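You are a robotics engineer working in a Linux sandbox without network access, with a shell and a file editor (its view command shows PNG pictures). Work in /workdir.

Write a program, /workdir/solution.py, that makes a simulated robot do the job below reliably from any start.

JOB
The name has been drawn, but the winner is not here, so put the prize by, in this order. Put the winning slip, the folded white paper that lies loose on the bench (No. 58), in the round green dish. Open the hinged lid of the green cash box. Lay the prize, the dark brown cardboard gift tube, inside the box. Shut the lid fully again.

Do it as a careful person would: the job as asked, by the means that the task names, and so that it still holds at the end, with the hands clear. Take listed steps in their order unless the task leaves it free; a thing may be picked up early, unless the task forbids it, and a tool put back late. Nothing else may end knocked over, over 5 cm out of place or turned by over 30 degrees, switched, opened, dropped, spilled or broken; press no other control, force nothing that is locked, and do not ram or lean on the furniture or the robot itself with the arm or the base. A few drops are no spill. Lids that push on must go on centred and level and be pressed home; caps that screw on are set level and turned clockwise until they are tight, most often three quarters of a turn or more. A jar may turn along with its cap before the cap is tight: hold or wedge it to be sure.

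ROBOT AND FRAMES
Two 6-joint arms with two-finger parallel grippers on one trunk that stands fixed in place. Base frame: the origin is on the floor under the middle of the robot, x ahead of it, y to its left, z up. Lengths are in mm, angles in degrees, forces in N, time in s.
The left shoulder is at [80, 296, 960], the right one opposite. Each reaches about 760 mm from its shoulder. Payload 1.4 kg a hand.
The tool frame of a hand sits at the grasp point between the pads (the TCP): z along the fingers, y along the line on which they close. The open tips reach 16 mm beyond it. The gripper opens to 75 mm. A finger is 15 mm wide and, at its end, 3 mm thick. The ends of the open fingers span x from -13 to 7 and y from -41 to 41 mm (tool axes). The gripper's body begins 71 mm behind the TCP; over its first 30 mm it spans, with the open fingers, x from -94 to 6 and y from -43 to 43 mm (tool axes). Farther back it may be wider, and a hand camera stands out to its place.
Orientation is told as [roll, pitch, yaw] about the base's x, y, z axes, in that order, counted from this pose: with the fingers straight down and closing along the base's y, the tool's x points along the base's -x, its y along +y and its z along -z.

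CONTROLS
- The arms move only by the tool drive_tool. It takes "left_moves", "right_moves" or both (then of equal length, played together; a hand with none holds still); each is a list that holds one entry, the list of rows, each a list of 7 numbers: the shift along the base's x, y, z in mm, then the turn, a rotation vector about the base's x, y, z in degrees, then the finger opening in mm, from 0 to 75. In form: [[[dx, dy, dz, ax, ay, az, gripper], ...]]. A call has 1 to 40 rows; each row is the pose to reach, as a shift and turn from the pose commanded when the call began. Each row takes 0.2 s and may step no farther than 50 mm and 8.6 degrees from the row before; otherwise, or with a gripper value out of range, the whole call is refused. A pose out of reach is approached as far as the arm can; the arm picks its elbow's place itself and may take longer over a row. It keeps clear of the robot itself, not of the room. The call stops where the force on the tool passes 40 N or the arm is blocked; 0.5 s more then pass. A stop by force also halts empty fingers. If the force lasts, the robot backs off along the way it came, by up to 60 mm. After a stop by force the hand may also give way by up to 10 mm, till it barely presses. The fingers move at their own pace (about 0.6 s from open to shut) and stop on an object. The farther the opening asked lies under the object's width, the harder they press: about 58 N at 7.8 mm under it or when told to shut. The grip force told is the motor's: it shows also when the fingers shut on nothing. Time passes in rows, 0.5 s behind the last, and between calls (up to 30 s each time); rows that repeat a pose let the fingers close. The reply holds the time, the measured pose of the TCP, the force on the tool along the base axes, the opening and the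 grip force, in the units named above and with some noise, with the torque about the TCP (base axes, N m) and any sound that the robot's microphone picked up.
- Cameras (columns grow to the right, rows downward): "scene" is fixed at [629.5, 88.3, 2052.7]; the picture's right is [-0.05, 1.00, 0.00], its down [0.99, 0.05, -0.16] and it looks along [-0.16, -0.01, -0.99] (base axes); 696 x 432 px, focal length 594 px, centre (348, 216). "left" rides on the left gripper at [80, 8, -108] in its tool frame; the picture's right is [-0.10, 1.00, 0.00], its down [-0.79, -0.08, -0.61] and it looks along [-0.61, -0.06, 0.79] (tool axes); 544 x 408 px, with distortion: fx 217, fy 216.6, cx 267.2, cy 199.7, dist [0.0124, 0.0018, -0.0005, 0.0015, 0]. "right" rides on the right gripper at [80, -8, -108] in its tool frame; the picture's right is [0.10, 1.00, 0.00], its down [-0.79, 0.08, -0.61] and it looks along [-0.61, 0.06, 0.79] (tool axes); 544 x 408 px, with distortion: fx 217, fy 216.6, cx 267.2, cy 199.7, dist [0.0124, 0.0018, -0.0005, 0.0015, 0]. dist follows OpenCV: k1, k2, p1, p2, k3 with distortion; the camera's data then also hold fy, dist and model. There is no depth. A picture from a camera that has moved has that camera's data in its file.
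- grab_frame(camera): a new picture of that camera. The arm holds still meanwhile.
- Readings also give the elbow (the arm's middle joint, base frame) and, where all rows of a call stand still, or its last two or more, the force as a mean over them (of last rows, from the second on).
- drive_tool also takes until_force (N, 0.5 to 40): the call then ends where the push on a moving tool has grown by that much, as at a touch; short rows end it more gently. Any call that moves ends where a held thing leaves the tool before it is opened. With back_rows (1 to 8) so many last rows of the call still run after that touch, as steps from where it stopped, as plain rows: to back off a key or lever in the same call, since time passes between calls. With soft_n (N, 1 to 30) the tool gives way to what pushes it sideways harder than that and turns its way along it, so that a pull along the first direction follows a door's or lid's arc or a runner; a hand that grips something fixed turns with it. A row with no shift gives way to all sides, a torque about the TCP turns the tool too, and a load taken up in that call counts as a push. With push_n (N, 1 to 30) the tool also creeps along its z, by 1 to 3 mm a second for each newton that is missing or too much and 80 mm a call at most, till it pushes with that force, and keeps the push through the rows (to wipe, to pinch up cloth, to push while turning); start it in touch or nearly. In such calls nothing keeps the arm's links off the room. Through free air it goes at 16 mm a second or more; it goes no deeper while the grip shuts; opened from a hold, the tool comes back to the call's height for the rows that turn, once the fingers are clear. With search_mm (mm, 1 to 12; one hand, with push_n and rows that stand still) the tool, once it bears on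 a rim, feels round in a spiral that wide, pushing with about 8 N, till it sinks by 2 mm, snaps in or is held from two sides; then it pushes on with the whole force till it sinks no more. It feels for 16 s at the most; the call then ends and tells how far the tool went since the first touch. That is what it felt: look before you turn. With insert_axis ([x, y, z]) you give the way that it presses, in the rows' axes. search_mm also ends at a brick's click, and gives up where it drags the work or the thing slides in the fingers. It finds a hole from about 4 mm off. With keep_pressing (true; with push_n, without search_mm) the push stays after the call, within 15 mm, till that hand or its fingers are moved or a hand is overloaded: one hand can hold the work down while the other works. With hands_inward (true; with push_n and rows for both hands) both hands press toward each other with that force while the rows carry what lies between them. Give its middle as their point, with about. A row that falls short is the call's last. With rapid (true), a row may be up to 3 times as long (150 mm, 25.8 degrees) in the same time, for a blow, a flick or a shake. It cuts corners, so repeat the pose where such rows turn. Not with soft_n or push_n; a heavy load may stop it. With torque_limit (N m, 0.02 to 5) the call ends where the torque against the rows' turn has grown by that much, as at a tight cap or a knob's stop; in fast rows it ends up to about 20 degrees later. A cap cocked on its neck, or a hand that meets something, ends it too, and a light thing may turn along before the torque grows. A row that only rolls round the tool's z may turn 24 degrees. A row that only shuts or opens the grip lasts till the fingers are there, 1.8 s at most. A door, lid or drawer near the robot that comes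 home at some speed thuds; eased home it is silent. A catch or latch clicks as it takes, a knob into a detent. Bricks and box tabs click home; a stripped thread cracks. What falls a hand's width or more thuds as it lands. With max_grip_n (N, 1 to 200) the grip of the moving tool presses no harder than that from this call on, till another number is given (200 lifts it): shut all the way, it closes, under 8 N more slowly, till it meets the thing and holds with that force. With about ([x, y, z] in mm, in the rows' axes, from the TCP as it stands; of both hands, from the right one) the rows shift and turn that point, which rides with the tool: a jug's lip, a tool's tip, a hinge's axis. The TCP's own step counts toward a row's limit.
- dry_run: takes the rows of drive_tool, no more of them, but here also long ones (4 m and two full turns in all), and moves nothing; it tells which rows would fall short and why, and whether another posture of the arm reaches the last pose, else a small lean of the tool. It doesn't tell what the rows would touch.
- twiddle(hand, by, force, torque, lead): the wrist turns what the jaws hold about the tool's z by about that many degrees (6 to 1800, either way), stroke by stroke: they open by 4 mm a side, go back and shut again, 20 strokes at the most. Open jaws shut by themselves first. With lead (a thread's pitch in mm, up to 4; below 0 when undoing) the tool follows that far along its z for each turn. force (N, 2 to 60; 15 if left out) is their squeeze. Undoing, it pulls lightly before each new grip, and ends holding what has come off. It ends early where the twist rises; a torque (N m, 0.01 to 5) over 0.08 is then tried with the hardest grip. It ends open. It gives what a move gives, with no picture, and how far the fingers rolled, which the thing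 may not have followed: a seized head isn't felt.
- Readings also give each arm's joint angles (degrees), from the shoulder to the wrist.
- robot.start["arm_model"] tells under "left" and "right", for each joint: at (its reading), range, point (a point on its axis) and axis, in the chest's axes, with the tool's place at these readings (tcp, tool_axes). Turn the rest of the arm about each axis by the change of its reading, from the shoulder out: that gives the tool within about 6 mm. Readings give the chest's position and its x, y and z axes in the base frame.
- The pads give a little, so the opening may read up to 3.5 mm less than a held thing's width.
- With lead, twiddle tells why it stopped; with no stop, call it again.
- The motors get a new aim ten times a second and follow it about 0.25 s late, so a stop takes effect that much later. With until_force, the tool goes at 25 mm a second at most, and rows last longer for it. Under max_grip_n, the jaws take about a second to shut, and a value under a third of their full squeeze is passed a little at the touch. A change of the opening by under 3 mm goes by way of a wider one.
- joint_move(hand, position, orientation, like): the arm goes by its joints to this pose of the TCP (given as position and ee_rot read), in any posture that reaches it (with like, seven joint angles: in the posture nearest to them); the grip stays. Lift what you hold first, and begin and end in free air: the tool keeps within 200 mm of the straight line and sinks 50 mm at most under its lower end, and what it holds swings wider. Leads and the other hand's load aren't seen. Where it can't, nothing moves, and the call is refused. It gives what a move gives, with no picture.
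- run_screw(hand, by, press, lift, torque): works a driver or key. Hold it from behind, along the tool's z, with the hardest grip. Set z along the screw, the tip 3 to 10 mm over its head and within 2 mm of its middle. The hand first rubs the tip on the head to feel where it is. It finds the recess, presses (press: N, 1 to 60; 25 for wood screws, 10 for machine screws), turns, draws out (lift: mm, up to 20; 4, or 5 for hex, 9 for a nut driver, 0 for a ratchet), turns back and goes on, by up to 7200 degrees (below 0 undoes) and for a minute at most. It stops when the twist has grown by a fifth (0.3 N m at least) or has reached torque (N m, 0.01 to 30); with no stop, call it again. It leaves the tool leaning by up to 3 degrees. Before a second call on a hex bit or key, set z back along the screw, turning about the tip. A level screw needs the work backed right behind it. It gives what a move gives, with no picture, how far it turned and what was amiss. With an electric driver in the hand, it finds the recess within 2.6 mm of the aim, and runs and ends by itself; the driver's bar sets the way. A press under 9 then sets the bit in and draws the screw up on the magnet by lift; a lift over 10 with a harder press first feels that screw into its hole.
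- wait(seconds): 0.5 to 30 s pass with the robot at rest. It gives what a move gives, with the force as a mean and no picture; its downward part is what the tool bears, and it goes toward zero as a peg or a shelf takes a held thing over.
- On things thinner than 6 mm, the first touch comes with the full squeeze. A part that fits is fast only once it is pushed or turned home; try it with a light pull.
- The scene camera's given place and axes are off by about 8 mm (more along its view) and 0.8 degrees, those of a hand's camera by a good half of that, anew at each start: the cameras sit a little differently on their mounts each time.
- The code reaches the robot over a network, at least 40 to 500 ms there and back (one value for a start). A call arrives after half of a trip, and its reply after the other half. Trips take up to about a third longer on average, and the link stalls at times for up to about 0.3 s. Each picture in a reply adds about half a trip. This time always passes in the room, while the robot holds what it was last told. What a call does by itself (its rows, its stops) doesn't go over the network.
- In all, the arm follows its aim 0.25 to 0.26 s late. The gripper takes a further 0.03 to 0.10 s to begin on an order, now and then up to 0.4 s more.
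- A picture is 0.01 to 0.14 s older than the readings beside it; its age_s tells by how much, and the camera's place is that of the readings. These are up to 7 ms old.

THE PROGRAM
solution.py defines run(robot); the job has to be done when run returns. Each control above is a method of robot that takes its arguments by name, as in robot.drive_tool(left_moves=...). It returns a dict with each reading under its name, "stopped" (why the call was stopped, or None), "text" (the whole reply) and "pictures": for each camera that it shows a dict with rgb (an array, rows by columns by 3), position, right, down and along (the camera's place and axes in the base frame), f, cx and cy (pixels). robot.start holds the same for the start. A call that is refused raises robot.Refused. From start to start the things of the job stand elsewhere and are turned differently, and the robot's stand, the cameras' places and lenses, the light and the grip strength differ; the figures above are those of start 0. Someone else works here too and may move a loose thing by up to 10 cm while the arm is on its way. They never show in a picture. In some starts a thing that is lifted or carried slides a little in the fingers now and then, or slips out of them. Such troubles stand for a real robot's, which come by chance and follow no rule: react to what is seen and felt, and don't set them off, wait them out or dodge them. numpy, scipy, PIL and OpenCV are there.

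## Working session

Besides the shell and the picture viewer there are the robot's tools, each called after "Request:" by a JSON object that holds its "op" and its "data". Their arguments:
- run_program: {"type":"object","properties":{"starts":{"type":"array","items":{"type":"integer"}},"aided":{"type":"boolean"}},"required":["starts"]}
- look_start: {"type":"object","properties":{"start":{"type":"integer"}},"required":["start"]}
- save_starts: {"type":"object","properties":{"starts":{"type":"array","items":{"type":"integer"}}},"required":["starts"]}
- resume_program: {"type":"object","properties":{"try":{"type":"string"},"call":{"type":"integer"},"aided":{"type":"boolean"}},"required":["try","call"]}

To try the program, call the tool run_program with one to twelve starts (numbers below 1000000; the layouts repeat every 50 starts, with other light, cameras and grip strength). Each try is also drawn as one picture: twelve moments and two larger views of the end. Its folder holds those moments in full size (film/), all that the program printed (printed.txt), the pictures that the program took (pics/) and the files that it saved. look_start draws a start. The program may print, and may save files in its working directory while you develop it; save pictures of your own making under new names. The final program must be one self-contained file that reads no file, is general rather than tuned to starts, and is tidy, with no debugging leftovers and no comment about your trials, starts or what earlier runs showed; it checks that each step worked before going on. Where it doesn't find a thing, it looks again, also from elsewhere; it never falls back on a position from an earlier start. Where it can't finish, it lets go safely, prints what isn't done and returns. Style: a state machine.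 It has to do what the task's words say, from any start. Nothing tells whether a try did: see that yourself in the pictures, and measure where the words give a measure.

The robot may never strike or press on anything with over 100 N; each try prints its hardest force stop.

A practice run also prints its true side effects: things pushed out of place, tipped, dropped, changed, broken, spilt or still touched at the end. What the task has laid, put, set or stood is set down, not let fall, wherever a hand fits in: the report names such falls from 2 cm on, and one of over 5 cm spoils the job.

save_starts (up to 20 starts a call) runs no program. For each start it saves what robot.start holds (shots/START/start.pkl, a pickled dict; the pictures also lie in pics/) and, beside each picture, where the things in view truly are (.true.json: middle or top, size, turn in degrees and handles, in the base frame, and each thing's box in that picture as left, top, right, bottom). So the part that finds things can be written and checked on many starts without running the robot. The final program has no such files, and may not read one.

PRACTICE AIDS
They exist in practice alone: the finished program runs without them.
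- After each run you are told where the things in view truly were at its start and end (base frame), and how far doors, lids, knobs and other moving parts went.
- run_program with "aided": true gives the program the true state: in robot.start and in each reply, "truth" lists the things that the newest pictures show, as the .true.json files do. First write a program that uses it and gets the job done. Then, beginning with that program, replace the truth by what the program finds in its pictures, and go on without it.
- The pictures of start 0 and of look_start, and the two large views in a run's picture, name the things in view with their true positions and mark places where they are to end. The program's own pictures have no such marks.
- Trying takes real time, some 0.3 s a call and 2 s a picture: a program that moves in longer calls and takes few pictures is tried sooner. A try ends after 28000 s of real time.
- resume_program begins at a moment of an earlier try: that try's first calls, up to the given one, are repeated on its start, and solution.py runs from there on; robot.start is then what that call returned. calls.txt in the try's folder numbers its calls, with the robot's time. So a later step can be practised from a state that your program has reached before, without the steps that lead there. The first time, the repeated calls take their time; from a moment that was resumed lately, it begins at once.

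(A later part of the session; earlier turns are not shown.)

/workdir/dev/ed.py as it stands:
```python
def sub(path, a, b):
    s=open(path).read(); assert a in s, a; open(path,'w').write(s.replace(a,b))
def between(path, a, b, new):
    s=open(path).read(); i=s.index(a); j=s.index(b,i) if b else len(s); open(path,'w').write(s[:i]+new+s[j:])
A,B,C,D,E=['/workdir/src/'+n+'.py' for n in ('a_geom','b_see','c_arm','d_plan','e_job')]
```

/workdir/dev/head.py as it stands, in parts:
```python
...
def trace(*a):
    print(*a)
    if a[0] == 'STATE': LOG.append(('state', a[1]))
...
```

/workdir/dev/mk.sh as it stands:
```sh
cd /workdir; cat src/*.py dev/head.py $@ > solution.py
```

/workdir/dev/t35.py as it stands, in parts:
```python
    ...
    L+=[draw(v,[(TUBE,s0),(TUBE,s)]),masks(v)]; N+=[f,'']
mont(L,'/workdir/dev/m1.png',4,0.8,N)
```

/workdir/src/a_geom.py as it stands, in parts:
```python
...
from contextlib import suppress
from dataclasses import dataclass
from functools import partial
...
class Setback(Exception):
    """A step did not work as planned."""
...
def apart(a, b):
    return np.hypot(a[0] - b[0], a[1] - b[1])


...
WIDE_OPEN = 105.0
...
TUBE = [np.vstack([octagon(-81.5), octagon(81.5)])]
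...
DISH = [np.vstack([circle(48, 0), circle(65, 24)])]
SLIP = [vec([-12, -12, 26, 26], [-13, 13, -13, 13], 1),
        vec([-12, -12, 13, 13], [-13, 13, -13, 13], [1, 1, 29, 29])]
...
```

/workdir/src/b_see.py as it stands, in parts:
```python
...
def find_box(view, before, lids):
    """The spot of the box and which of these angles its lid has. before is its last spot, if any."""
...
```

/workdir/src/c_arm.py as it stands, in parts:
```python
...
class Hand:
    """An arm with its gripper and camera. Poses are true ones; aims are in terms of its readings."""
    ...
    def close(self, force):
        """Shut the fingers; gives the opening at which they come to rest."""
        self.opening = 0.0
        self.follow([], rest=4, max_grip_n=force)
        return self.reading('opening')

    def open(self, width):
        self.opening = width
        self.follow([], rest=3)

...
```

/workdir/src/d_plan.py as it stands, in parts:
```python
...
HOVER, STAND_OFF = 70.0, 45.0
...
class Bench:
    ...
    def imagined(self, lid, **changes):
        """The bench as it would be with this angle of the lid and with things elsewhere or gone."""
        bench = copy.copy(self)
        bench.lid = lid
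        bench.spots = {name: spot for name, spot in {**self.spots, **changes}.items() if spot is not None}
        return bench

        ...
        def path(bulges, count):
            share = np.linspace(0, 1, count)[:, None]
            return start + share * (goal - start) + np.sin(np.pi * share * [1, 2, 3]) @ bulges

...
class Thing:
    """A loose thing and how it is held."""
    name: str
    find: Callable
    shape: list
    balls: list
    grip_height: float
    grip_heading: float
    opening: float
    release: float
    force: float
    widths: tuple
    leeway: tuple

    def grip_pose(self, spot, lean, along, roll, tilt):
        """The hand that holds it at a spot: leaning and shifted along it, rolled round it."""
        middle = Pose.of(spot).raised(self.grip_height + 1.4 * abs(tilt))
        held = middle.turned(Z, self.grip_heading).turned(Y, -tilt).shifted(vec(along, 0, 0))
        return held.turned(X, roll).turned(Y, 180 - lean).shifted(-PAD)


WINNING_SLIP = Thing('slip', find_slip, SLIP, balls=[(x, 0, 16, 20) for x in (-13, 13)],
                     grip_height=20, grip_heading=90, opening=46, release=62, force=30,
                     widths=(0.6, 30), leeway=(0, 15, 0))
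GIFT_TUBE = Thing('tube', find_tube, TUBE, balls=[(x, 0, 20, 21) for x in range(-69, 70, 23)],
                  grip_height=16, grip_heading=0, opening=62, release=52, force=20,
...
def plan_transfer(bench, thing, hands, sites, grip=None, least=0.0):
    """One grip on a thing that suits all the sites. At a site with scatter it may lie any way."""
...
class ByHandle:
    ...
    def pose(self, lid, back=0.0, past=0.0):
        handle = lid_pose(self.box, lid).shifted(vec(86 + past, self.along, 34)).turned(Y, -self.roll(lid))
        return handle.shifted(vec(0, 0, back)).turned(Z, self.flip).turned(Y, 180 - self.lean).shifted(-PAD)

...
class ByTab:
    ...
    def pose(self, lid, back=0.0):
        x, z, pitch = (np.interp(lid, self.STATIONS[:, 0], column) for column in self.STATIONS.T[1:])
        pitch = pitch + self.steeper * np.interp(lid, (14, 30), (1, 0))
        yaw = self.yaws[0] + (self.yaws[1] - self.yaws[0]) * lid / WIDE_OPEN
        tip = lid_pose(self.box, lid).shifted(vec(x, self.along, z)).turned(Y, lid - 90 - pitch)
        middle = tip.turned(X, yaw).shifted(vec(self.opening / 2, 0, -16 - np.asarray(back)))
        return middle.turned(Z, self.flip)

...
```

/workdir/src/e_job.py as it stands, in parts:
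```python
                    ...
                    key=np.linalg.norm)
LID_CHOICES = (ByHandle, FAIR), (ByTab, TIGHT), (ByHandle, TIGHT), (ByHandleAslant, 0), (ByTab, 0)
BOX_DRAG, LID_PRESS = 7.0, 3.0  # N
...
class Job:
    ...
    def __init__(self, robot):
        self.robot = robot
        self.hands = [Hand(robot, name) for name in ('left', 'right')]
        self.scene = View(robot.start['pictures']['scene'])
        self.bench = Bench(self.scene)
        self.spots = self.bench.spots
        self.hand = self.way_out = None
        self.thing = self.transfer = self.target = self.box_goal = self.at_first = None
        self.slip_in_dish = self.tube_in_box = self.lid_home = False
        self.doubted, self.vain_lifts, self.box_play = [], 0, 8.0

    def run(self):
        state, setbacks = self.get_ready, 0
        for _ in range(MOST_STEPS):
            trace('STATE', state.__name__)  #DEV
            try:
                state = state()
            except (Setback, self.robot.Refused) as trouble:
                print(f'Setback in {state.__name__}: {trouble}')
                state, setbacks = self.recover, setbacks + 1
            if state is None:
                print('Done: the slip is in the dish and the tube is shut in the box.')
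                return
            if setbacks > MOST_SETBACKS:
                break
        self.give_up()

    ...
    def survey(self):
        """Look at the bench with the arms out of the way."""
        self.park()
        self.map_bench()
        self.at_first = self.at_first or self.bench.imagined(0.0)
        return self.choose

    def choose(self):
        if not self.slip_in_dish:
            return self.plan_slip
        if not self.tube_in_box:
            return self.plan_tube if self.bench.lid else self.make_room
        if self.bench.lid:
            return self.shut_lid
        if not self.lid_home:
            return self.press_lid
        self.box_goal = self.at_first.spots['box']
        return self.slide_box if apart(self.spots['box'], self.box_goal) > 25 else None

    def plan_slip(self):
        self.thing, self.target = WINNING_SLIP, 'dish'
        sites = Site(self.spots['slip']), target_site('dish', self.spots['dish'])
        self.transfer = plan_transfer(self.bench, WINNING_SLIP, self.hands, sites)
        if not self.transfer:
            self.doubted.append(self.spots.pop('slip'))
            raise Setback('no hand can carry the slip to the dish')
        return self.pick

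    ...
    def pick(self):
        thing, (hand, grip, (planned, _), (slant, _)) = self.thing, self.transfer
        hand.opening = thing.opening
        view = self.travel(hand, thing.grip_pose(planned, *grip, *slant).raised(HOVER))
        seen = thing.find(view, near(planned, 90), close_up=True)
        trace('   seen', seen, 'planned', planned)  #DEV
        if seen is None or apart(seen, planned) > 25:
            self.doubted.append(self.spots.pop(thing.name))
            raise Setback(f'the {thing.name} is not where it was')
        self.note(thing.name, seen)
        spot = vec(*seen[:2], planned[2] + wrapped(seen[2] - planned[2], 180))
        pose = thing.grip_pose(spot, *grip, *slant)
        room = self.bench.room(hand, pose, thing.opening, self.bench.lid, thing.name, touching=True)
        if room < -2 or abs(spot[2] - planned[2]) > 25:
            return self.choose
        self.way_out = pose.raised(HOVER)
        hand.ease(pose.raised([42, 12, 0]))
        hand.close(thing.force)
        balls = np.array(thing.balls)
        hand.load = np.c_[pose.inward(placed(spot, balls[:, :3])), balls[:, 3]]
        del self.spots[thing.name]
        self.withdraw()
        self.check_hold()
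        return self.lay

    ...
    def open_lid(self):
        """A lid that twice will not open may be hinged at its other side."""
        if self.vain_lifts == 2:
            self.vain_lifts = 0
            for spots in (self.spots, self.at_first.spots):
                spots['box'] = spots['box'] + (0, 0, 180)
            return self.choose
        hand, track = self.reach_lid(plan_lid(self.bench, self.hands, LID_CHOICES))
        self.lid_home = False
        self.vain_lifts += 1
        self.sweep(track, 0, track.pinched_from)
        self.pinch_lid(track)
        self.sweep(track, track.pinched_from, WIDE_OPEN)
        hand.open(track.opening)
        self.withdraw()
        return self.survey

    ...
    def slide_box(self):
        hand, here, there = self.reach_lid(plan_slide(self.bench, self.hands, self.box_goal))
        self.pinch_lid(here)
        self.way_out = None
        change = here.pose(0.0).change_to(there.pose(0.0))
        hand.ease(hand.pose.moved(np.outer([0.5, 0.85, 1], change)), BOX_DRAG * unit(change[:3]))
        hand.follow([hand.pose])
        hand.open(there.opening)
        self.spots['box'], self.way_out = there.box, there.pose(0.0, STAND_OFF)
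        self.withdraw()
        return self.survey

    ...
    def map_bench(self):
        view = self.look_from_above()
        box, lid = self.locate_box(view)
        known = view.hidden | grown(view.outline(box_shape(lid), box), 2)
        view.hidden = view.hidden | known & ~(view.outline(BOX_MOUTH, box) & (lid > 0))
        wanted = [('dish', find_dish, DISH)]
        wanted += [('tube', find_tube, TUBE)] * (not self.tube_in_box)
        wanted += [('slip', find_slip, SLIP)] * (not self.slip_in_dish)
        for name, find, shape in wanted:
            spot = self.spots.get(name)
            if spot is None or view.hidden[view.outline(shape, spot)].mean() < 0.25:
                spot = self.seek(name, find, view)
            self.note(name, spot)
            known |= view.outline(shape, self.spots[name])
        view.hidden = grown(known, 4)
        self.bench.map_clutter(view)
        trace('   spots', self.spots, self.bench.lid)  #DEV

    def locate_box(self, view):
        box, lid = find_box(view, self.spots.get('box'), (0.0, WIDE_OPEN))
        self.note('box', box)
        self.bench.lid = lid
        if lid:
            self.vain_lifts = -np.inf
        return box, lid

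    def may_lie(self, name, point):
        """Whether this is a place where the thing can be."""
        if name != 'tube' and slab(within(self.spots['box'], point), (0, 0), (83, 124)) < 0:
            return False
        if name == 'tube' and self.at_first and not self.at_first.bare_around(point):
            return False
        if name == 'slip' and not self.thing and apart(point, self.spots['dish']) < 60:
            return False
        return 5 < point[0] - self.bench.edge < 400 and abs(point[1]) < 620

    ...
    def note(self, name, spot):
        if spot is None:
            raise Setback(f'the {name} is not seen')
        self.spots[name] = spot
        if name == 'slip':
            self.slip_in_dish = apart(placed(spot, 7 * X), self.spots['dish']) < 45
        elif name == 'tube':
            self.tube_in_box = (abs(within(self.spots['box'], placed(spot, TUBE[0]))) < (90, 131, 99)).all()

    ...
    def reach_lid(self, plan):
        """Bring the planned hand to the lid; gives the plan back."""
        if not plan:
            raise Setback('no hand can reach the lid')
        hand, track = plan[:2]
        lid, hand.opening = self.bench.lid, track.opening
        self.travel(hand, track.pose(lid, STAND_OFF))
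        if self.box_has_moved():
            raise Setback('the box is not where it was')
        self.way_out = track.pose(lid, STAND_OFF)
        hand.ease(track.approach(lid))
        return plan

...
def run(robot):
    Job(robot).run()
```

Request:
{"op": "run_program", "data": {"starts": [81,78,85,86,88,90,91,92,93,95,97,98]}}

```text
start 81: the program ran to its end; ended at 179 s after 73 calls; force stops 0; side effects: none; picture: runs/023_start81/film.png
truly, at the start (base frame, mm): entry slip middle [432.0, -30.0, 918.0], its own corners [[408.0, -35.0, 910.0], [420.0, -40.0, 939.0], [429.0, -15.0, 939.0], [417.0, -11.0, 910.0]], 61% lying open; green dish middle [469.0, -137.0, 922.0], turned 82.0 degrees; cash box lid middle [531.0, 159.0, 986.0], turned to -0.0 degrees (shut 0.0, open 105.0); gift tube middle [467.0, 381.0, 930.0], turned -164.0 degrees; narrow sheath middle [505.0, -304.0, 919.0], turned -99.0 degrees; yellow note middle [450.0, 600.0, 910.0], its own corners [[404.0, 645.0, 910.0], [422.0, 542.0, 910.0], [497.0, 555.0, 910.0], [478.0, 658.0, 910.0]], 100% lying open; yellow note middle [596.0, -274.0, 919.0], its own corners [[561.0, -228.0, 910.0], [570.0, -327.0, 910.0], [631.0, -322.0, 910.0], [622.0, -222.0, 910.0]], 94% lying open; short sheath middle [653.0, -299.0, 918.0], turned 99.0 degrees; yellow note middle [646.0, -126.0, 910.0], its own corners [[618.0, -68.0, 910.0], [600.0, -171.0, 910.0], [674.0, -184.0, 910.0], [693.0, -81.0, 911.0]], 100% lying open; yellow note middle [450.0, 750.0, 910.0], its own corners [[434.0, 811.0, 910.0], [396.0, 718.0, 910.0], [467.0, 689.0, 910.0], [504.0, 782.0, 910.0]], 100% lying open; curved sheath middle [474.0, -580.0, 926.0], turned -79.0 degrees; cash box middle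 [531.0, 161.0, 936.0], turned 13.0 degrees
truly, at the end (base frame, mm): entry slip middle [469.0, -126.0, 923.0], its own corners [[454.0, -104.0, 914.0], [455.0, -127.0, 948.0], [481.0, -125.0, 948.0], [480.0, -102.0, 914.0]], 62% lying open; green dish middle [469.0, -137.0, 922.0], turned 82.0 degrees; cash box lid middle [531.0, 160.0, 986.0], turned to -0.0 degrees (shut 0.0, open 105.0); yellow note middle [450.0, 600.0, 910.0], its own corners [[404.0, 645.0, 910.0], [422.0, 542.0, 910.0], [497.0, 555.0, 910.0], [478.0, 658.0, 910.0]], 100% lying open; curved sheath middle [474.0, -580.0, 926.0], turned -79.0 degrees; narrow sheath middle [505.0, -304.0, 919.0], turned -99.0 degrees; yellow note middle [450.0, 750.0, 910.0], its own corners [[434.0, 811.0, 910.0], [396.0, 718.0, 910.0], [467.0, 689.0, 910.0], [504.0, 782.0, 910.0]], 100% lying open
truly, parts that move: cash box lid turns from 0 (shut) to 105 (open) degrees: -0 at the start, -0 to 105 on the way, -0 at the end
Done: the slip is in the dish and the tube is shut in the box.

start 78: the program ran to its end; ended at 202 s after 76 calls; force stops 0; side effects: none; picture: runs/023_start78/film.png
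truly, at the start (base frame, mm): entry slip middle [382.0, -130.0, 918.0], its own corners [[358.0, -135.0, 910.0], [370.0, -140.0, 939.0], [379.0, -115.0, 939.0], [367.0, -111.0, 910.0]], 61% lying open; green dish middle [369.0, -232.0, 922.0], turned 167.0 degrees; cash box lid middle [574.0, 134.0, 986.0], turned to -0.0 degrees (shut 0.0, open 105.0); gift tube middle [479.0, 296.0, 930.0], turned 8.0 degrees; yellow note middle [400.0, 500.0, 910.0], its own corners [[354.0, 545.0, 910.0], [372.0, 442.0, 910.0], [447.0, 455.0, 910.0], [428.0, 558.0, 910.0]], 100% lying open; narrow sheath middle [455.0, -404.0, 919.0], turned -99.0 degrees; curved sheath middle [424.0, -680.0, 926.0], turned -79.0 degrees; cash box middle [574.0, 132.0, 936.0], turned 171.0 degrees; yellow note middle [546.0, -374.0, 919.0], its own corners [[511.0, -328.0, 910.0], [520.0, -427.0, 910.0], [581.0, -422.0, 910.0], [572.0, -322.0, 910.0]], 94% lying open; yellow note middle [400.0, 650.0, 910.0], its own corners [[384.0, 711.0, 910.0], [346.0, 618.0, 910.0], [417.0, 589.0, 910.0], [454.0, 682.0, 910.0]], 100% lying open; short sheath middle [603.0, -399.0, 918.0], turned 99.0 degrees; russet sheath middle [595.0, -634.0, 919.0], turned -90.0 degrees; yellow note middle [596.0, -226.0, 910.0], its own corners [[568.0, -168.0, 910.0], [550.0, -271.0, 910.0], [624.0, -284.0, 910.0], [643.0, -181.0, 911.0]], 100% lying open
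truly, at the end (base frame, mm): entry slip middle [368.0, -222.0, 923.0], its own corners [[351.0, -201.0, 914.0], [355.0, -226.0, 949.0], [380.0, -221.0, 949.0], [376.0, -197.0, 914.0]], 63% lying open; green dish middle [369.0, -232.0, 922.0], turned 167.0 degrees; cash box lid middle [572.0, 135.0, 986.0], turned to -0.0 degrees (shut 0.0, open 105.0); yellow note middle [400.0, 500.0, 910.0], its own corners [[354.0, 545.0, 910.0], [372.0, 442.0, 910.0], [447.0, 455.0, 910.0], [428.0, 558.0, 910.0]], 100% lying open; narrow sheath middle [455.0, -404.0, 919.0], turned -99.0 degrees; yellow note middle [400.0, 650.0, 910.0], its own corners [[384.0, 711.0, 910.0], [346.0, 618.0, 910.0], [417.0, 589.0, 910.0], [454.0, 682.0, 910.0]], 100% lying open; curved sheath middle [424.0, -680.0, 926.0], turned -79.0 degrees; yellow note middle [546.0, -374.0, 919.0], its own corners [[511.0, -328.0, 910.0], [520.0, -427.0, 910.0], [581.0, -422.0, 910.0], [572.0, -322.0, 910.0]], 94% lying open
truly, parts that move: cash box lid turns from 0 (shut) to 105 (open) degrees: -0 at the start, -0 to 105 on the way, -0 at the end
Done: the slip is in the dish and the tube is shut in the box.

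start 85: the program ran to its end; ended at 184 s after 74 calls; force stops 0; side effects: none; picture: runs/023_start85/film.png
truly, at the start (base frame, mm): entry slip middle [382.0, -30.0, 918.0], its own corners [[358.0, -35.0, 910.0], [370.0, -40.0, 939.0], [379.0, -15.0, 939.0], [367.0, -11.0, 910.0]], 61% lying open; green dish middle [460.0, -120.0, 922.0], turned -90.0 degrees; cash box lid middle [532.0, 107.0, 986.0], turned to -0.0 degrees (shut 0.0, open 105.0); gift tube middle [409.0, 303.0, 930.0], turned -150.0 degrees; curved sheath middle [424.0, -580.0, 926.0], turned -79.0 degrees; narrow sheath middle [455.0, -304.0, 919.0], turned -99.0 degrees; cash box middle [532.0, 109.0, 936.0], turned -1.0 degrees; yellow note middle [400.0, 600.0, 910.0], its own corners [[354.0, 645.0, 910.0], [372.0, 542.0, 910.0], [447.0, 555.0, 910.0], [428.0, 658.0, 910.0]], 100% lying open; yellow note middle [546.0, -274.0, 919.0], its own corners [[511.0, -228.0, 910.0], [520.0, -327.0, 910.0], [581.0, -322.0, 910.0], [572.0, -222.0, 910.0]], 94% lying open; russet sheath middle [595.0, -534.0, 919.0], turned -90.0 degrees; short sheath middle [603.0, -299.0, 918.0], turned 99.0 degrees
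truly, at the end (base frame, mm): entry slip middle [461.0, -117.0, 923.0], its own corners [[439.0, -105.0, 914.0], [451.0, -124.0, 947.0], [472.0, -110.0, 947.0], [461.0, -91.0, 914.0]], 62% lying open; green dish middle [460.0, -120.0, 922.0], turned -90.0 degrees; cash box lid middle [531.0, 109.0, 986.0], turned to -0.0 degrees (shut 0.0, open 105.0); yellow note middle [400.0, 600.0, 910.0], its own corners [[354.0, 645.0, 910.0], [372.0, 542.0, 910.0], [447.0, 555.0, 910.0], [428.0, 658.0, 910.0]], 100% lying open; curved sheath middle [424.0, -580.0, 926.0], turned -79.0 degrees; narrow sheath middle [455.0, -304.0, 919.0], turned -99.0 degrees; yellow note middle [400.0, 750.0, 910.0], its own corners [[384.0, 811.0, 910.0], [346.0, 718.0, 910.0], [417.0, 689.0, 910.0], [454.0, 782.0, 910.0]], 100% lying open; yellow note middle [546.0, -274.0, 919.0], its own corners [[511.0, -228.0, 910.0], [520.0, -327.0, 910.0], [581.0, -322.0, 910.0], [572.0, -222.0, 910.0]], 94% lying open; russet sheath middle [595.0, -534.0, 919.0], turned -90.0 degrees
truly, parts that move: cash box lid turns from 0 (shut) to 105 (open) degrees: -0 at the start, -0 to 105 on the way, -0 at the end
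Done: the slip is in the dish and the tube is shut in the box.

start 86: the program ran to its end; ended at 187 s after 72 calls; force stops 0; side effects: none; picture: runs/023_start86/film.png
truly, at the start (base frame, mm): entry slip middle [382.0, -30.0, 918.0], its own corners [[358.0, -35.0, 910.0], [370.0, -40.0, 939.0], [379.0, -15.0, 939.0], [367.0, -11.0, 910.0]], 61% lying open; green dish middle [463.0, -147.0, 922.0], turned -175.0 degrees; cash box lid middle [565.0, 174.0, 986.0], turned to -0.0 degrees (shut 0.0, open 105.0); gift tube middle [410.0, 414.0, 930.0], turned 168.0 degrees; yellow note middle [400.0, 600.0, 910.0], its own corners [[354.0, 645.0, 910.0], [372.0, 542.0, 910.0], [447.0, 555.0, 910.0], [428.0, 658.0, 910.0]], 100% lying open; curved sheath middle [424.0, -580.0, 926.0], turned -79.0 degrees; narrow sheath middle [455.0, -304.0, 919.0], turned -99.0 degrees; yellow note middle [400.0, 750.0, 910.0], its own corners [[384.0, 811.0, 910.0], [346.0, 718.0, 910.0], [417.0, 689.0, 910.0], [454.0, 782.0, 910.0]], 100% lying open; russet sheath middle [595.0, -534.0, 919.0], turned -90.0 degrees; yellow note middle [546.0, -274.0, 919.0], its own corners [[511.0, -228.0, 910.0], [520.0, -327.0, 910.0], [581.0, -322.0, 910.0], [572.0, -222.0, 910.0]], 94% lying open; short sheath middle [603.0, -299.0, 918.0], turned 99.0 degrees; cash box middle [563.0, 173.0, 936.0], turned 125.0 degrees
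truly, at the end (base frame, mm): entry slip middle [459.0, -131.0, 923.0], its own corners [[438.0, -116.0, 914.0], [447.0, -137.0, 948.0], [471.0, -126.0, 948.0], [462.0, -105.0, 914.0]], 60% lying open; green dish middle [463.0, -147.0, 922.0], turned -175.0 degrees; cash box lid middle [565.0, 174.0, 986.0], turned to -0.0 degrees (shut 0.0, open 105.0); yellow note middle [400.0, 600.0, 910.0], its own corners [[354.0, 645.0, 910.0], [372.0, 542.0, 910.0], [447.0, 555.0, 910.0], [428.0, 658.0, 910.0]], 100% lying open; curved sheath middle [424.0, -580.0, 926.0], turned -79.0 degrees; narrow sheath middle [455.0, -304.0, 919.0], turned -99.0 degrees; yellow note middle [546.0, -274.0, 919.0], its own corners [[511.0, -228.0, 910.0], [520.0, -327.0, 910.0], [581.0, -322.0, 910.0], [572.0, -222.0, 910.0]], 94% lying open
truly, parts that move: cash box lid turns from 0 (shut) to 105 (open) degrees: -0 at the start, -0 to 105 on the way, -0 at the end
Done: the slip is in the dish and the tube is shut in the box.

start 88: the program ran to its end; ended at 180 s after 74 calls; force stops 0; side effects: none; picture: runs/023_start88/film.png
truly, at the start (base frame, mm): entry slip middle [382.0, -30.0, 918.0], its own corners [[358.0, -35.0, 910.0], [370.0, -40.0, 939.0], [379.0, -15.0, 939.0], [367.0, -11.0, 910.0]], 61% lying open; green dish middle [433.0, -141.0, 922.0], turned 4.0 degrees; cash box lid middle [439.0, 246.0, 986.0], turned to -0.0 degrees (shut 0.0, open 105.0); gift tube middle [374.0, 445.0, 930.0], turned 59.0 degrees; cash box middle [439.0, 248.0, 936.0], turned 9.0 degrees; curved sheath middle [424.0, -580.0, 926.0], turned -79.0 degrees; narrow sheath middle [455.0, -304.0, 919.0], turned -99.0 degrees; yellow note middle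 [400.0, 600.0, 910.0], its own corners [[354.0, 645.0, 910.0], [372.0, 542.0, 910.0], [447.0, 555.0, 910.0], [428.0, 658.0, 910.0]], 100% lying open; yellow note middle [546.0, -274.0, 919.0], its own corners [[511.0, -228.0, 910.0], [520.0, -327.0, 910.0], [581.0, -322.0, 910.0], [572.0, -222.0, 910.0]], 94% lying open; russet sheath middle [595.0, -534.0, 919.0], turned -90.0 degrees; short sheath middle [603.0, -299.0, 918.0], turned 99.0 degrees
truly, at the end (base frame, mm): entry slip middle [437.0, -128.0, 922.0], its own corners [[425.0, -106.0, 914.0], [424.0, -122.0, 945.0], [450.0, -123.0, 945.0], [451.0, -107.0, 914.0]], 63% lying open; green dish middle [433.0, -141.0, 922.0], turned 4.0 degrees; cash box lid middle [435.0, 248.0, 986.0], turned to -0.0 degrees (shut 0.0, open 105.0); yellow note middle [400.0, 600.0, 910.0], its own corners [[354.0, 645.0, 910.0], [372.0, 542.0, 910.0], [447.0, 555.0, 910.0], [428.0, 658.0, 910.0]], 100% lying open; curved sheath middle [424.0, -580.0, 926.0], turned -79.0 degrees; cash box middle [435.0, 250.0, 936.0], turned 10.0 degrees; narrow sheath middle [455.0, -304.0, 919.0], turned -99.0 degrees; yellow note middle [400.0, 750.0, 910.0], its own corners [[384.0, 811.0, 910.0], [346.0, 718.0, 910.0], [417.0, 689.0, 910.0], [454.0, 782.0, 910.0]], 100% lying open; yellow note middle [546.0, -274.0, 919.0], its own corners [[511.0, -228.0, 910.0], [520.0, -327.0, 910.0], [581.0, -322.0, 910.0], [572.0, -222.0, 910.0]], 94% lying open; russet sheath middle [595.0, -534.0, 919.0], turned -90.0 degrees
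truly, parts that move: cash box lid turns from 0 (shut) to 105 (open) degrees: -0 at the start, -0 to 105 on the way, -0 at the end
Done: the slip is in the dish and the tube is shut in the box.

start 90: the program ran to its end; ended at 211 s after 76 calls; force stops 0; side effects: none; picture: runs/023_start90/film.png
truly, at the start (base frame, mm): entry slip middle [432.0, -30.0, 918.0], its own corners [[408.0, -35.0, 910.0], [420.0, -40.0, 939.0], [429.0, -15.0, 939.0], [417.0, -11.0, 910.0]], 61% lying open; green dish middle [486.0, -129.0, 922.0], turned -77.0 degrees; cash box lid middle [581.0, 174.0, 986.0], turned to -0.0 degrees (shut 0.0, open 105.0); gift tube middle [481.0, 399.0, 930.0], turned 169.0 degrees; cash box top [582.0, 176.0, 914.0], turned -17.0 degrees; narrow sheath middle [505.0, -304.0, 919.0], turned -99.0 degrees; cash box middle [582.0, 176.0, 936.0], turned -17.0 degrees; yellow note middle [596.0, -274.0, 919.0], its own corners [[561.0, -228.0, 910.0], [570.0, -327.0, 910.0], [631.0, -322.0, 910.0], [622.0, -222.0, 910.0]], 94% lying open; short sheath middle [653.0, -299.0, 918.0], turned 99.0 degrees; yellow note middle [646.0, -126.0, 910.0], its own corners [[618.0, -68.0, 910.0], [600.0, -171.0, 910.0], [674.0, -184.0, 910.0], [693.0, -81.0, 911.0]], 100% lying open; yellow note middle [450.0, 600.0, 910.0], its own corners [[404.0, 645.0, 910.0], [422.0, 542.0, 910.0], [497.0, 555.0, 910.0], [478.0, 658.0, 910.0]], 100% lying open; curved sheath middle [474.0, -580.0, 926.0], turned -79.0 degrees
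truly, at the end (base frame, mm): entry slip middle [481.0, -122.0, 925.0], its own corners [[462.0, -106.0, 914.0], [468.0, -128.0, 950.0], [492.0, -118.0, 951.0], [487.0, -98.0, 914.0]], 58% lying open; green dish middle [486.0, -129.0, 922.0], turned -77.0 degrees; cash box lid middle [582.0, 174.0, 986.0], turned to -0.0 degrees (shut 0.0, open 105.0); yellow note middle [450.0, 600.0, 910.0], its own corners [[404.0, 645.0, 910.0], [422.0, 542.0, 910.0], [497.0, 555.0, 910.0], [478.0, 658.0, 910.0]], 100% lying open; curved sheath middle [474.0, -580.0, 926.0], turned -79.0 degrees; narrow sheath middle [505.0, -304.0, 919.0], turned -99.0 degrees; yellow note middle [450.0, 750.0, 910.0], its own corners [[434.0, 811.0, 910.0], [396.0, 718.0, 910.0], [467.0, 689.0, 910.0], [504.0, 782.0, 910.0]], 100% lying open
truly, parts that move: cash box lid turns from 0 (shut) to 105 (open) degrees: -0 at the start, -0 to 105 on the way, -0 at the end
Done: the slip is in the dish and the tube is shut in the box.

start 91: the program ran to its end; ended at 199 s after 74 calls; force stops 0; side effects: none; picture: runs/023_start91/film.png
truly, at the start (base frame, mm): entry slip middle [432.0, -130.0, 918.0], its own corners [[408.0, -135.0, 910.0], [420.0, -140.0, 939.0], [429.0, -115.0, 939.0], [417.0, -111.0, 910.0]], 61% lying open; green dish middle [412.0, -226.0, 922.0], turned 0.0 degrees; cash box lid middle [538.0, 35.0, 986.0], turned to -0.0 degrees (shut 0.0, open 105.0); gift tube middle [489.0, 257.0, 930.0], turned -50.0 degrees; narrow sheath middle [505.0, -404.0, 919.0], turned -99.0 degrees; yellow note middle [450.0, 500.0, 910.0], its own corners [[404.0, 545.0, 910.0], [422.0, 442.0, 910.0], [497.0, 455.0, 910.0], [478.0, 558.0,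 910.0]], 100% lying open; yellow note middle [596.0, -374.0, 919.0], its own corners [[561.0, -328.0, 910.0], [570.0, -427.0, 910.0], [631.0, -422.0, 910.0], [622.0, -322.0, 910.0]], 94% lying open; cash box middle [540.0, 35.0, 936.0], turned -94.0 degrees; short sheath middle [653.0, -399.0, 918.0], turned 99.0 degrees; curved sheath middle [474.0, -680.0, 926.0], turned -79.0 degrees; yellow note middle [450.0, 650.0, 910.0], its own corners [[434.0, 711.0, 910.0], [396.0, 618.0, 910.0], [467.0, 589.0, 910.0], [504.0, 682.0, 910.0]], 100% lying open; yellow note middle [646.0, -226.0, 910.0], its own corners [[618.0, -168.0, 910.0], [600.0, -271.0, 910.0], [674.0, -284.0, 910.0], [693.0, -181.0, 911.0]], 100% lying open; russet sheath middle [645.0, -634.0, 919.0], turned -90.0 degrees
truly, at the end (base frame, mm): entry slip middle [412.0, -224.0, 923.0], its own corners [[391.0, -209.0, 914.0], [400.0, -228.0, 948.0], [424.0, -217.0, 948.0], [415.0, -198.0, 914.0]], 62% lying open; green dish middle [412.0, -226.0, 922.0], turned 0.0 degrees; cash box lid middle [539.0, 35.0, 986.0], turned to -0.0 degrees (shut 0.0, open 105.0); gift tube middle [550.0, 34.0, 934.0], turned -93.0 degrees; yellow note middle [450.0, 500.0, 910.0], its own corners [[404.0, 545.0, 910.0], [422.0, 442.0, 910.0], [497.0, 455.0, 910.0], [478.0, 558.0, 910.0]], 100% lying open; narrow sheath middle [505.0, -404.0, 919.0], turned -99.0 degrees; yellow note middle [450.0, 650.0, 910.0], its own corners [[434.0, 711.0, 910.0], [396.0, 618.0, 910.0], [467.0, 589.0, 910.0], [504.0, 682.0, 910.0]], 100% lying open; curved sheath middle [474.0, -680.0, 926.0], turned -79.0 degrees; yellow note middle [596.0, -374.0, 919.0], its own corners [[561.0, -328.0, 910.0], [570.0, -427.0, 910.0],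 [631.0, -422.0, 910.0], [622.0, -322.0, 910.0]], 94% lying open
truly, parts that move: cash box lid turns from 0 (shut) to 105 (open) degrees: -0 at the start, -0 to 105 on the way, -0 at the end
Done: the slip is in the dish and the tube is shut in the box.

start 92: the program ran to its end; ended at 201 s after 78 calls; force stops 0; side effects: none; picture: runs/023_start92/film.png
truly, at the start (base frame, mm): entry slip middle [432.0, -30.0, 918.0], its own corners [[408.0, -35.0, 910.0], [420.0, -40.0, 939.0], [429.0, -15.0, 939.0], [417.0, -11.0, 910.0]], 61% lying open; green dish middle [425.0, -144.0, 922.0], turned -98.0 degrees; cash box lid middle [619.0, 248.0, 986.0], turned to -0.0 degrees (shut 0.0, open 105.0); gift tube middle [378.0, 440.0, 930.0], turned -90.0 degrees; narrow sheath middle [505.0, -304.0, 919.0], turned -99.0 degrees; curved sheath middle [474.0, -580.0, 926.0], turned -79.0 degrees; cash box middle [620.0, 246.0, 936.0], turned -166.0 degrees; yellow note middle [596.0, -274.0, 919.0], its own corners [[561.0, -228.0, 910.0], [570.0, -327.0, 910.0], [631.0, -322.0, 910.0], [622.0, -222.0, 910.0]], 94% lying open; short sheath middle [653.0, -299.0, 918.0], turned 99.0 degrees; yellow note middle [450.0, 600.0, 910.0], its own corners [[404.0, 645.0, 910.0], [422.0, 542.0, 910.0], [497.0, 555.0, 910.0], [478.0, 658.0, 910.0]], 100% lying open; russet sheath middle [645.0, -534.0, 919.0], turned -90.0 degrees; yellow note middle [646.0, -126.0, 910.0], its own corners [[618.0, -68.0, 910.0], [600.0, -171.0, 910.0], [674.0, -184.0, 910.0], [693.0, -81.0, 911.0]], 100% lying open
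truly, at the end (base frame, mm): entry slip middle [425.0, -132.0, 923.0], its own corners [[407.0, -112.0, 914.0], [412.0, -136.0, 949.0], [437.0, -129.0, 948.0], [433.0, -107.0, 914.0]], 61% lying open; green dish middle [425.0, -144.0, 922.0], turned -98.0 degrees; cash box lid middle [619.0, 247.0, 986.0], turned to -0.0 degrees (shut 0.0, open 105.0); yellow note middle [450.0, 600.0, 910.0], its own corners [[404.0, 645.0, 910.0], [422.0, 542.0, 910.0], [497.0, 555.0, 910.0], [478.0, 658.0, 910.0]], 100% lying open; curved sheath middle [474.0, -580.0, 926.0], turned -79.0 degrees; narrow sheath middle [505.0, -304.0, 919.0], turned -99.0 degrees
truly, parts that move: cash box lid turns from 0 (shut) to 105 (open) degrees: -0 at the start, -0 to 105 on the way, -0 at the end
Done: the slip is in the dish and the tube is shut in the box.

start 93: the program ran to its end; ended at 168 s after 74 calls; force stops 0; side effects: none; picture: runs/023_start93/film.png
truly, at the start (base frame, mm): entry slip middle [382.0, -30.0, 918.0], its own corners [[358.0, -35.0, 910.0], [370.0, -40.0, 939.0], [379.0, -15.0, 939.0], [367.0, -11.0, 910.0]], 61% lying open; green dish middle [471.0, -137.0, 922.0], turned 12.0 degrees; cash box lid middle [585.0, 196.0, 986.0], turned to -0.0 degrees (shut 0.0, open 105.0); gift tube middle [411.0, 436.0, 930.0], turned 6.0 degrees; curved sheath middle [424.0, -580.0, 926.0], turned -79.0 degrees; narrow sheath middle [455.0, -304.0, 919.0], turned -99.0 degrees; cash box middle [585.0, 198.0, 936.0], turned 3.0 degrees; yellow note middle [400.0, 600.0, 910.0], its own corners [[354.0, 645.0, 910.0], [372.0, 542.0, 910.0], [447.0, 555.0, 910.0], [428.0, 658.0, 910.0]], 100% lying open; yellow note middle [546.0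, -274.0, 919.0], its own corners [[511.0, -228.0, 910.0], [520.0, -327.0, 910.0], [581.0, -322.0, 910.0], [572.0, -222.0, 910.0]], 94% lying open; russet sheath middle [595.0, -534.0, 919.0], turned -90.0 degrees; short sheath middle [603.0, -299.0, 918.0], turned 99.0 degrees
truly, at the end (base frame, mm): entry slip middle [465.0, -127.0, 924.0], its own corners [[444.0, -110.0, 914.0], [456.0, -138.0, 950.0], [480.0, -126.0, 949.0], [467.0, -100.0, 914.0]], 61% lying open; green dish middle [471.0, -137.0, 922.0], turned 12.0 degrees; cash box lid middle [583.0, 198.0, 986.0], turned to -0.0 degrees (shut 0.0, open 105.0); yellow note middle [400.0, 600.0, 910.0], its own corners [[354.0, 645.0, 910.0], [372.0, 542.0, 910.0], [447.0, 555.0, 910.0], [428.0, 658.0, 910.0]], 100% lying open; curved sheath middle [424.0, -580.0, 926.0], turned -79.0 degrees; narrow sheath middle [455.0, -304.0, 919.0], turned -99.0 degrees; yellow note middle [546.0, -274.0, 919.0], its own corners [[511.0, -228.0, 910.0], [520.0, -327.0, 910.0], [581.0, -322.0, 910.0], [572.0, -222.0, 910.0]], 94% lying open
truly, parts that move: cash box lid turns from 0 (shut) to 105 (open) degrees: -0 at the start, -0 to 105 on the way, -0 at the end
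Done: the slip is in the dish and the tube is shut in the box.

start 95: the program ran to its end; ended at 186 s after 76 calls; force stops 0; side effects: none; picture: runs/023_start95/film.png
truly, at the start (base frame, mm): entry slip middle [432.0, -80.0, 918.0], its own corners [[408.0, -85.0, 910.0], [420.0, -90.0, 939.0], [429.0, -65.0, 939.0], [417.0, -61.0, 910.0]], 61% lying open; green dish middle [526.0, -133.0, 922.0], turned 87.0 degrees; cash box lid middle [620.0, 129.0, 986.0], turned to -0.0 degrees (shut 0.0, open 105.0); gift tube middle [491.0, 321.0, 930.0], turned 91.0 degrees; narrow sheath middle [505.0, -354.0, 919.0], turned -99.0 degrees; yellow note middle [596.0, -324.0, 919.0], its own corners [[561.0, -278.0, 910.0], [570.0, -377.0, 910.0], [631.0, -372.0, 910.0], [622.0, -272.0, 910.0]], 94% lying open; yellow note middle [450.0, 550.0, 910.0], its own corners [[404.0, 595.0, 910.0], [422.0, 492.0, 910.0], [497.0, 505.0, 910.0], [478.0, 608.0, 910.0]], 100% lying open; cash box middle [620.0, 131.0, 936.0], turned 3.0 degrees; yellow note middle [646.0, -176.0, 910.0], its own corners [[618.0, -118.0, 910.0], [600.0, -221.0, 910.0], [674.0, -234.0, 910.0], [693.0, -131.0, 911.0]], 100% lying open; short sheath middle [653.0, -349.0, 918.0], turned 99.0 degrees; curved sheath middle [474.0, -630.0, 926.0], turned -79.0 degrees; yellow note middle [710.0, -87.0, 910.0], its own corners [[683.0, -35.0, 910.0], [687.0, -140.0, 910.0], [738.0, -139.0, 911.0], [734.0, -34.0, 910.0]], 100% lying open
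truly, at the end (base frame, mm): entry slip middle [525.0, -126.0, 923.0], its own corners [[507.0, -106.0, 914.0], [513.0, -131.0, 949.0], [538.0, -125.0, 949.0], [533.0, -100.0, 914.0]], 62% lying open; green dish middle [526.0, -133.0, 922.0], turned 87.0 degrees; cash box lid middle [620.0, 129.0, 986.0], turned to -0.0 degrees (shut 0.0, open 105.0); narrow sheath middle [505.0, -354.0, 919.0], turned -99.0 degrees; curved sheath middle [474.0, -630.0, 926.0], turned -79.0 degrees
truly, parts that move: cash box lid turns from 0 (shut) to 105 (open) degrees: -0 at the start, -0 to 105 on the way, -0 at the end
Done: the slip is in the dish and the tube is shut in the box.

start 97: the program ran to its end; ended at 192 s after 75 calls; force stops 0; side effects: none; picture: runs/023_start97/film.png
truly, at the start (base frame, mm): entry slip middle [432.0, -30.0, 918.0], its own corners [[408.0, -35.0, 910.0], [420.0, -40.0, 939.0], [429.0, -15.0, 939.0], [417.0, -11.0, 910.0]], 61% lying open; green dish middle [510.0, -120.0, 922.0], turned -90.0 degrees; cash box lid middle [462.0, 142.0, 986.0], turned to -0.0 degrees (shut 0.0, open 105.0); gift tube middle [508.0, 412.0, 930.0], turned -79.0 degrees; narrow sheath middle [505.0, -304.0, 919.0], turned -99.0 degrees; yellow note middle [450.0, 600.0, 910.0], its own corners [[404.0, 645.0, 910.0], [422.0, 542.0, 910.0], [497.0, 555.0, 910.0], [478.0, 658.0, 910.0]], 100% lying open; cash box middle [462.0, 144.0, 936.0], turned 4.0 degrees; yellow note middle [596.0, -274.0, 919.0], its own corners [[561.0, -228.0, 910.0], [570.0, -327.0, 910.0], [631.0, -322.0, 910.0], [622.0, -222.0, 910.0]], 94% lying open; short sheath middle [653.0, -299.0, 918.0], turned 99.0 degrees; yellow note middle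 [646.0, -126.0, 910.0], its own corners [[618.0, -68.0, 910.0], [600.0, -171.0, 910.0], [674.0, -184.0, 910.0], [693.0, -81.0, 911.0]], 100% lying open; curved sheath middle [474.0, -580.0, 926.0], turned -79.0 degrees
truly, at the end (base frame, mm): entry slip middle [510.0, -118.0, 922.0], its own corners [[491.0, -102.0, 914.0], [496.0, -118.0, 945.0], [521.0, -110.0, 945.0], [516.0, -95.0, 914.0]], 63% lying open; green dish middle [510.0, -120.0, 922.0], turned -90.0 degrees; cash box lid middle [460.0, 145.0, 986.0], turned to -0.0 degrees (shut 0.0, open 105.0); yellow note middle [450.0, 600.0, 910.0], its own corners [[404.0, 645.0, 910.0], [422.0, 542.0, 910.0], [497.0, 555.0, 910.0], [478.0, 658.0, 910.0]], 100% lying open; curved sheath middle [474.0, -580.0, 926.0], turned -79.0 degrees; narrow sheath middle [505.0, -304.0, 919.0], turned -99.0 degrees; cash box middle [460.0, 147.0, 936.0], turned 5.0 degrees
truly, parts that move: cash box lid turns from 0 (shut) to 105 (open) degrees: -0 at the start, -0 to 105 on the way, -0 at the end
Done: the slip is in the dish and the tube is shut in the box.

start 98: the program ran to its end; ended at 173 s after 76 calls; force stops 0; side effects: none; picture: runs/023_start98/film.png
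truly, at the start (base frame, mm): entry slip middle [432.0, -80.0, 918.0], its own corners [[408.0, -85.0, 910.0], [420.0, -90.0, 939.0], [429.0, -65.0, 939.0], [417.0, -61.0, 910.0]], 61% lying open; green dish middle [440.0, -187.0, 922.0], turned 10.0 degrees; cash box lid middle [546.0, 144.0, 986.0], turned to -0.0 degrees (shut 0.0, open 105.0); gift tube middle [408.0, 346.0, 930.0], turned 4.0 degrees; narrow sheath middle [505.0, -354.0, 919.0], turned -99.0 degrees; cash box middle [546.0, 146.0, 936.0], turned -12.0 degrees; yellow note middle [596.0, -324.0, 919.0], its own corners [[561.0, -278.0, 910.0], [570.0, -377.0, 910.0], [631.0, -372.0, 910.0], [622.0, -272.0, 910.0]], 94% lying open; curved sheath middle [474.0, -630.0, 926.0], turned -79.0 degrees; yellow note middle [450.0, 550.0, 910.0], its own corners [[404.0, 595.0, 910.0], [422.0, 492.0, 910.0], [497.0, 505.0, 910.0], [478.0, 608.0, 910.0]], 100% lying open; short sheath middle [653.0, -349.0, 918.0], turned 99.0 degrees; yellow note middle [646.0, -176.0, 910.0], its own corners [[618.0, -118.0, 910.0], [600.0, -221.0, 910.0], [674.0, -234.0, 910.0], [693.0, -131.0, 911.0]], 100% lying open; russet sheath middle [645.0, -584.0, 919.0], turned -90.0 degrees
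truly, at the end (base frame, mm): entry slip middle [439.0, -180.0, 923.0], its own corners [[419.0, -166.0, 914.0], [427.0, -186.0, 946.0], [451.0, -175.0, 947.0], [442.0, -155.0, 914.0]], 62% lying open; green dish middle [440.0, -187.0, 922.0], turned 10.0 degrees; cash box lid middle [543.0, 147.0, 986.0], turned to -0.0 degrees (shut 0.0, open 105.0); yellow note middle [450.0, 550.0, 910.0], its own corners [[404.0, 595.0, 910.0], [422.0, 492.0, 910.0], [497.0, 505.0, 910.0], [478.0, 608.0, 910.0]], 100% lying open; narrow sheath middle [505.0, -354.0, 919.0], turned -99.0 degrees; curved sheath middle [474.0, -630.0, 926.0], turned -79.0 degrees; yellow note middle [450.0, 700.0, 910.0], its own corners [[434.0, 761.0, 910.0], [396.0, 668.0, 910.0], [467.0, 639.0, 910.0], [504.0, 732.0, 910.0]], 100% lying open; yellow note middle [596.0, -324.0, 919.0], its own corners [[561.0, -278.0, 910.0], [570.0, -377.0, 910.0], [631.0, -372.0, 910.0], [622.0, -272.0, 910.0]], 94% lying open
truly, parts that move: cash box lid turns from 0 (shut) to 105 (open) degrees: -0 at the start, -0 to 105 on the way, -0 at the end
Done: the slip is in the dish and the tube is shut in the box.
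```

```bash
cd /workdir && python3 dev/h.py 023 && cp -r src dev/src_023 && python3 - <<'EOF'
import sys; sys.path.insert(0,'/workdir/dev')
from ed import *
sub(A,"from dataclasses import dataclass","from dataclasses import dataclass, replace")
sub(D,"GIFT_TUBE = Thing(","FALLEN_SLIP = replace(WINNING_SLIP, grip_height=11, opening=58)\nGIFT_TUBE = Thing(")
between(E,"        self.hand = self.way_out = None","    def run(self)",'''        self.hand = self.way_out = None
        self.thing = self.transfer = self.target = self.box_goal = self.first_bench = None
        self.slip_in_dish = self.tube_in_box = self.lid_home = False
        self.gripped, self.doubted = set(), []
        self.hinge_known, self.vain_lifts = False, 0
        self.box_touched, self.box_shoved, self.box_play = False, np.zeros(3), 8.0

''')
sub(E,"        self.at_first = self.at_first or self.bench.imagined(0.0)\n","        self.first_bench = self.first_bench or copy.copy(self.bench)\n        self.box_touched = False\n")
sub(E,"self.box_goal = self.at_first.spots['box']","self.box_goal = self.spots['box'] - self.box_shoved")
sub(E,"self.at_first and not self.at_first.bare_around","self.first_bench and not self.first_bench.bare_around")
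sub(E,"""        if self.vain_lifts == 2:
            self.vain_lifts = 0
            for spots in (self.spots, self.at_first.spots):
                spots['box'] = spots['box'] + (0, 0, 180)
""","""        if self.vain_lifts == 2 and not self.hinge_known:
            self.vain_lifts, self.spots['box'] = 0, self.spots['box'] + (0, 0, 180)
""")
between(E,"    def locate_box(self","    def may_lie",'''    def locate_box(self, view):
        before = self.spots.get('box')
        box, lid = find_box(view, before, (0.0, WIDE_OPEN))
        self.note('box', box)
        self.bench.lid = lid
        self.hinge_known |= lid > 0
        if self.box_touched:
            self.box_shoved += box - before
        return box, lid

''')
sub(E,"""        self.spots['box'], self.way_out = there.box, there.pose(0.0, STAND_OFF)
""","""        self.box_shoved += there.box - here.box
        self.spots['box'], self.way_out = there.box, there.pose(0.0, STAND_OFF)
""")
sub(E,"        self.way_out = track.pose(lid, STAND_OFF)\n        hand.ease","        self.way_out, self.box_touched = track.pose(lid, STAND_OFF), True\n        hand.ease")
sub(E,"if name == 'slip' and not self.thing and","if name == 'slip' and name not in self.gripped and")
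sub(E,"        hand.close(thing.force)\n        balls","        self.gripped.add(thing.name)\n        hand.close(thing.force)\n        balls")
sub(E,"""        self.thing, self.target = WINNING_SLIP, 'dish'
""","""        self.thing, self.target = FALLEN_SLIP if 'slip' in self.gripped else WINNING_SLIP, 'dish'
""")
sub(E,"plan_transfer(self.bench, WINNING_SLIP,","plan_transfer(self.bench, self.thing,")
between(E,"        wanted = [('dish', find_dish, DISH)]","            spot = self.spots.get(name)",'''        for name, find, shape in LOOSE_THINGS:
            if name == 'tube' and self.tube_in_box or name == 'slip' and self.slip_in_dish:
                continue
''')
sub(E,"LID_CHOICES =","LOOSE_THINGS = ('dish', find_dish, DISH), ('tube', find_tube, TUBE), ('slip', find_slip, SLIP)\nLID_CHOICES =")
sub(E,"""        self.spots[name] = spot
        if name == 'slip':
""","""        before, self.spots[name] = self.spots.get(name, spot), spot
        if name == 'dish':
            self.slip_in_dish &= apart(spot, before) < 15
        elif name == 'slip':
""")
sub(D,"    shape: list\n","")
sub(D,"find_slip, SLIP, balls","find_slip, balls")
sub(D,"find_tube, TUBE, balls","find_tube, balls")
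EOF
cat > dev/x4.py <<'EOF'

# experiment: let each thing go once on its way
MOST_SETBACKS, MOST_STEPS = 8, 70
_swing = Hand.swing; DROPPED = set()
def swing(self, path):
    j = getattr(Spy, 'job', None)
    if j and len(self.load) and j.thing.name not in DROPPED:
        DROPPED.add(j.thing.name)
        share = np.random.default_rng(int(j.spots['box'][0] * 10) + len(DROPPED)).uniform(0.05, 0.8)
        trace('DROP', j.thing.name, share)
        _swing(self, path[:int(share * len(path))]); self.open(60); self.close(20)
        raise Setback('dropped')
    _swing(self, path)
Hand.swing = swing
EOF
sh dev/mk.sh dev/x4.py
```

```text
023_start78 :: P:[1.6] L:: O:[7.6] P:[38.8] L:. S:[7.6]<click> | lag 28 shut_lid71 sur 10 cpu 36
023_start81 :: P:[1.5] L:: O:[7.2] P:[39.0] L:: S:[7.4]<click> | lag 21 shut_lid68 sur 4 cpu 31
023_start85 :: P:[1.7] L:: O:[7.4] P:[40.4] L[38.9]:: S:[7.6]<click> | lag 27 shut_lid69 sur 5 cpu 31
023_start86 :: P:[1.5] L:: O:[7.6] P:[38.8] L:: S:[7.4]<click> | lag 21 shut_lid67 sur 4 cpu 34
023_start88 :: P:[1.6] L:: O.[7.7] P:[41.0] L:: S:[7.7]<click> | lag 29 shut_lid69 sur 2 cpu 32
023_start90 :: P:[1.4] L:: O.[7.3] P:[39.3] L:: S.[7.9]<click> | lag 37 shut_lid71 sur 7 cpu 30
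023_start91 :: P:[1.6] L:: O:[10.8][12.6] P:[39.1] L:: S:[13.3][12.1]<click> | lag 24 open_lid39 sur 4 cpu 44
023_start92 :: P:[1.3] L:: O.[8.0] P:[38.7] L:: S.[7.8]<click> | lag 31 shut_lid73 sur 4 cpu 32
023_start93 :: P:[1.5] L:: O:[7.5] P:[38.6] L:: S:[7.4]<click> | lag 30 shut_lid69 sur 4 cpu 29
023_start95 :: P:[1.4] L:: O:[7.5] P:[41.3][40.1] L:[38.8]: S:[7.5]<click> | lag 29 shut_lid71 sur 4 cpu 32
023_start97 :: P:[1.0] L:: O:[7.6] P:[41.4] L:. S:[7.9]<click> | lag 23 shut_lid70 sur 4 cpu 30
023_start98 :: P:[1.1] L:: O:[7.6] P:[38.6] L:: S:[7.7]<click> | lag 25 shut_lid71 sur 3 cpu 28
```

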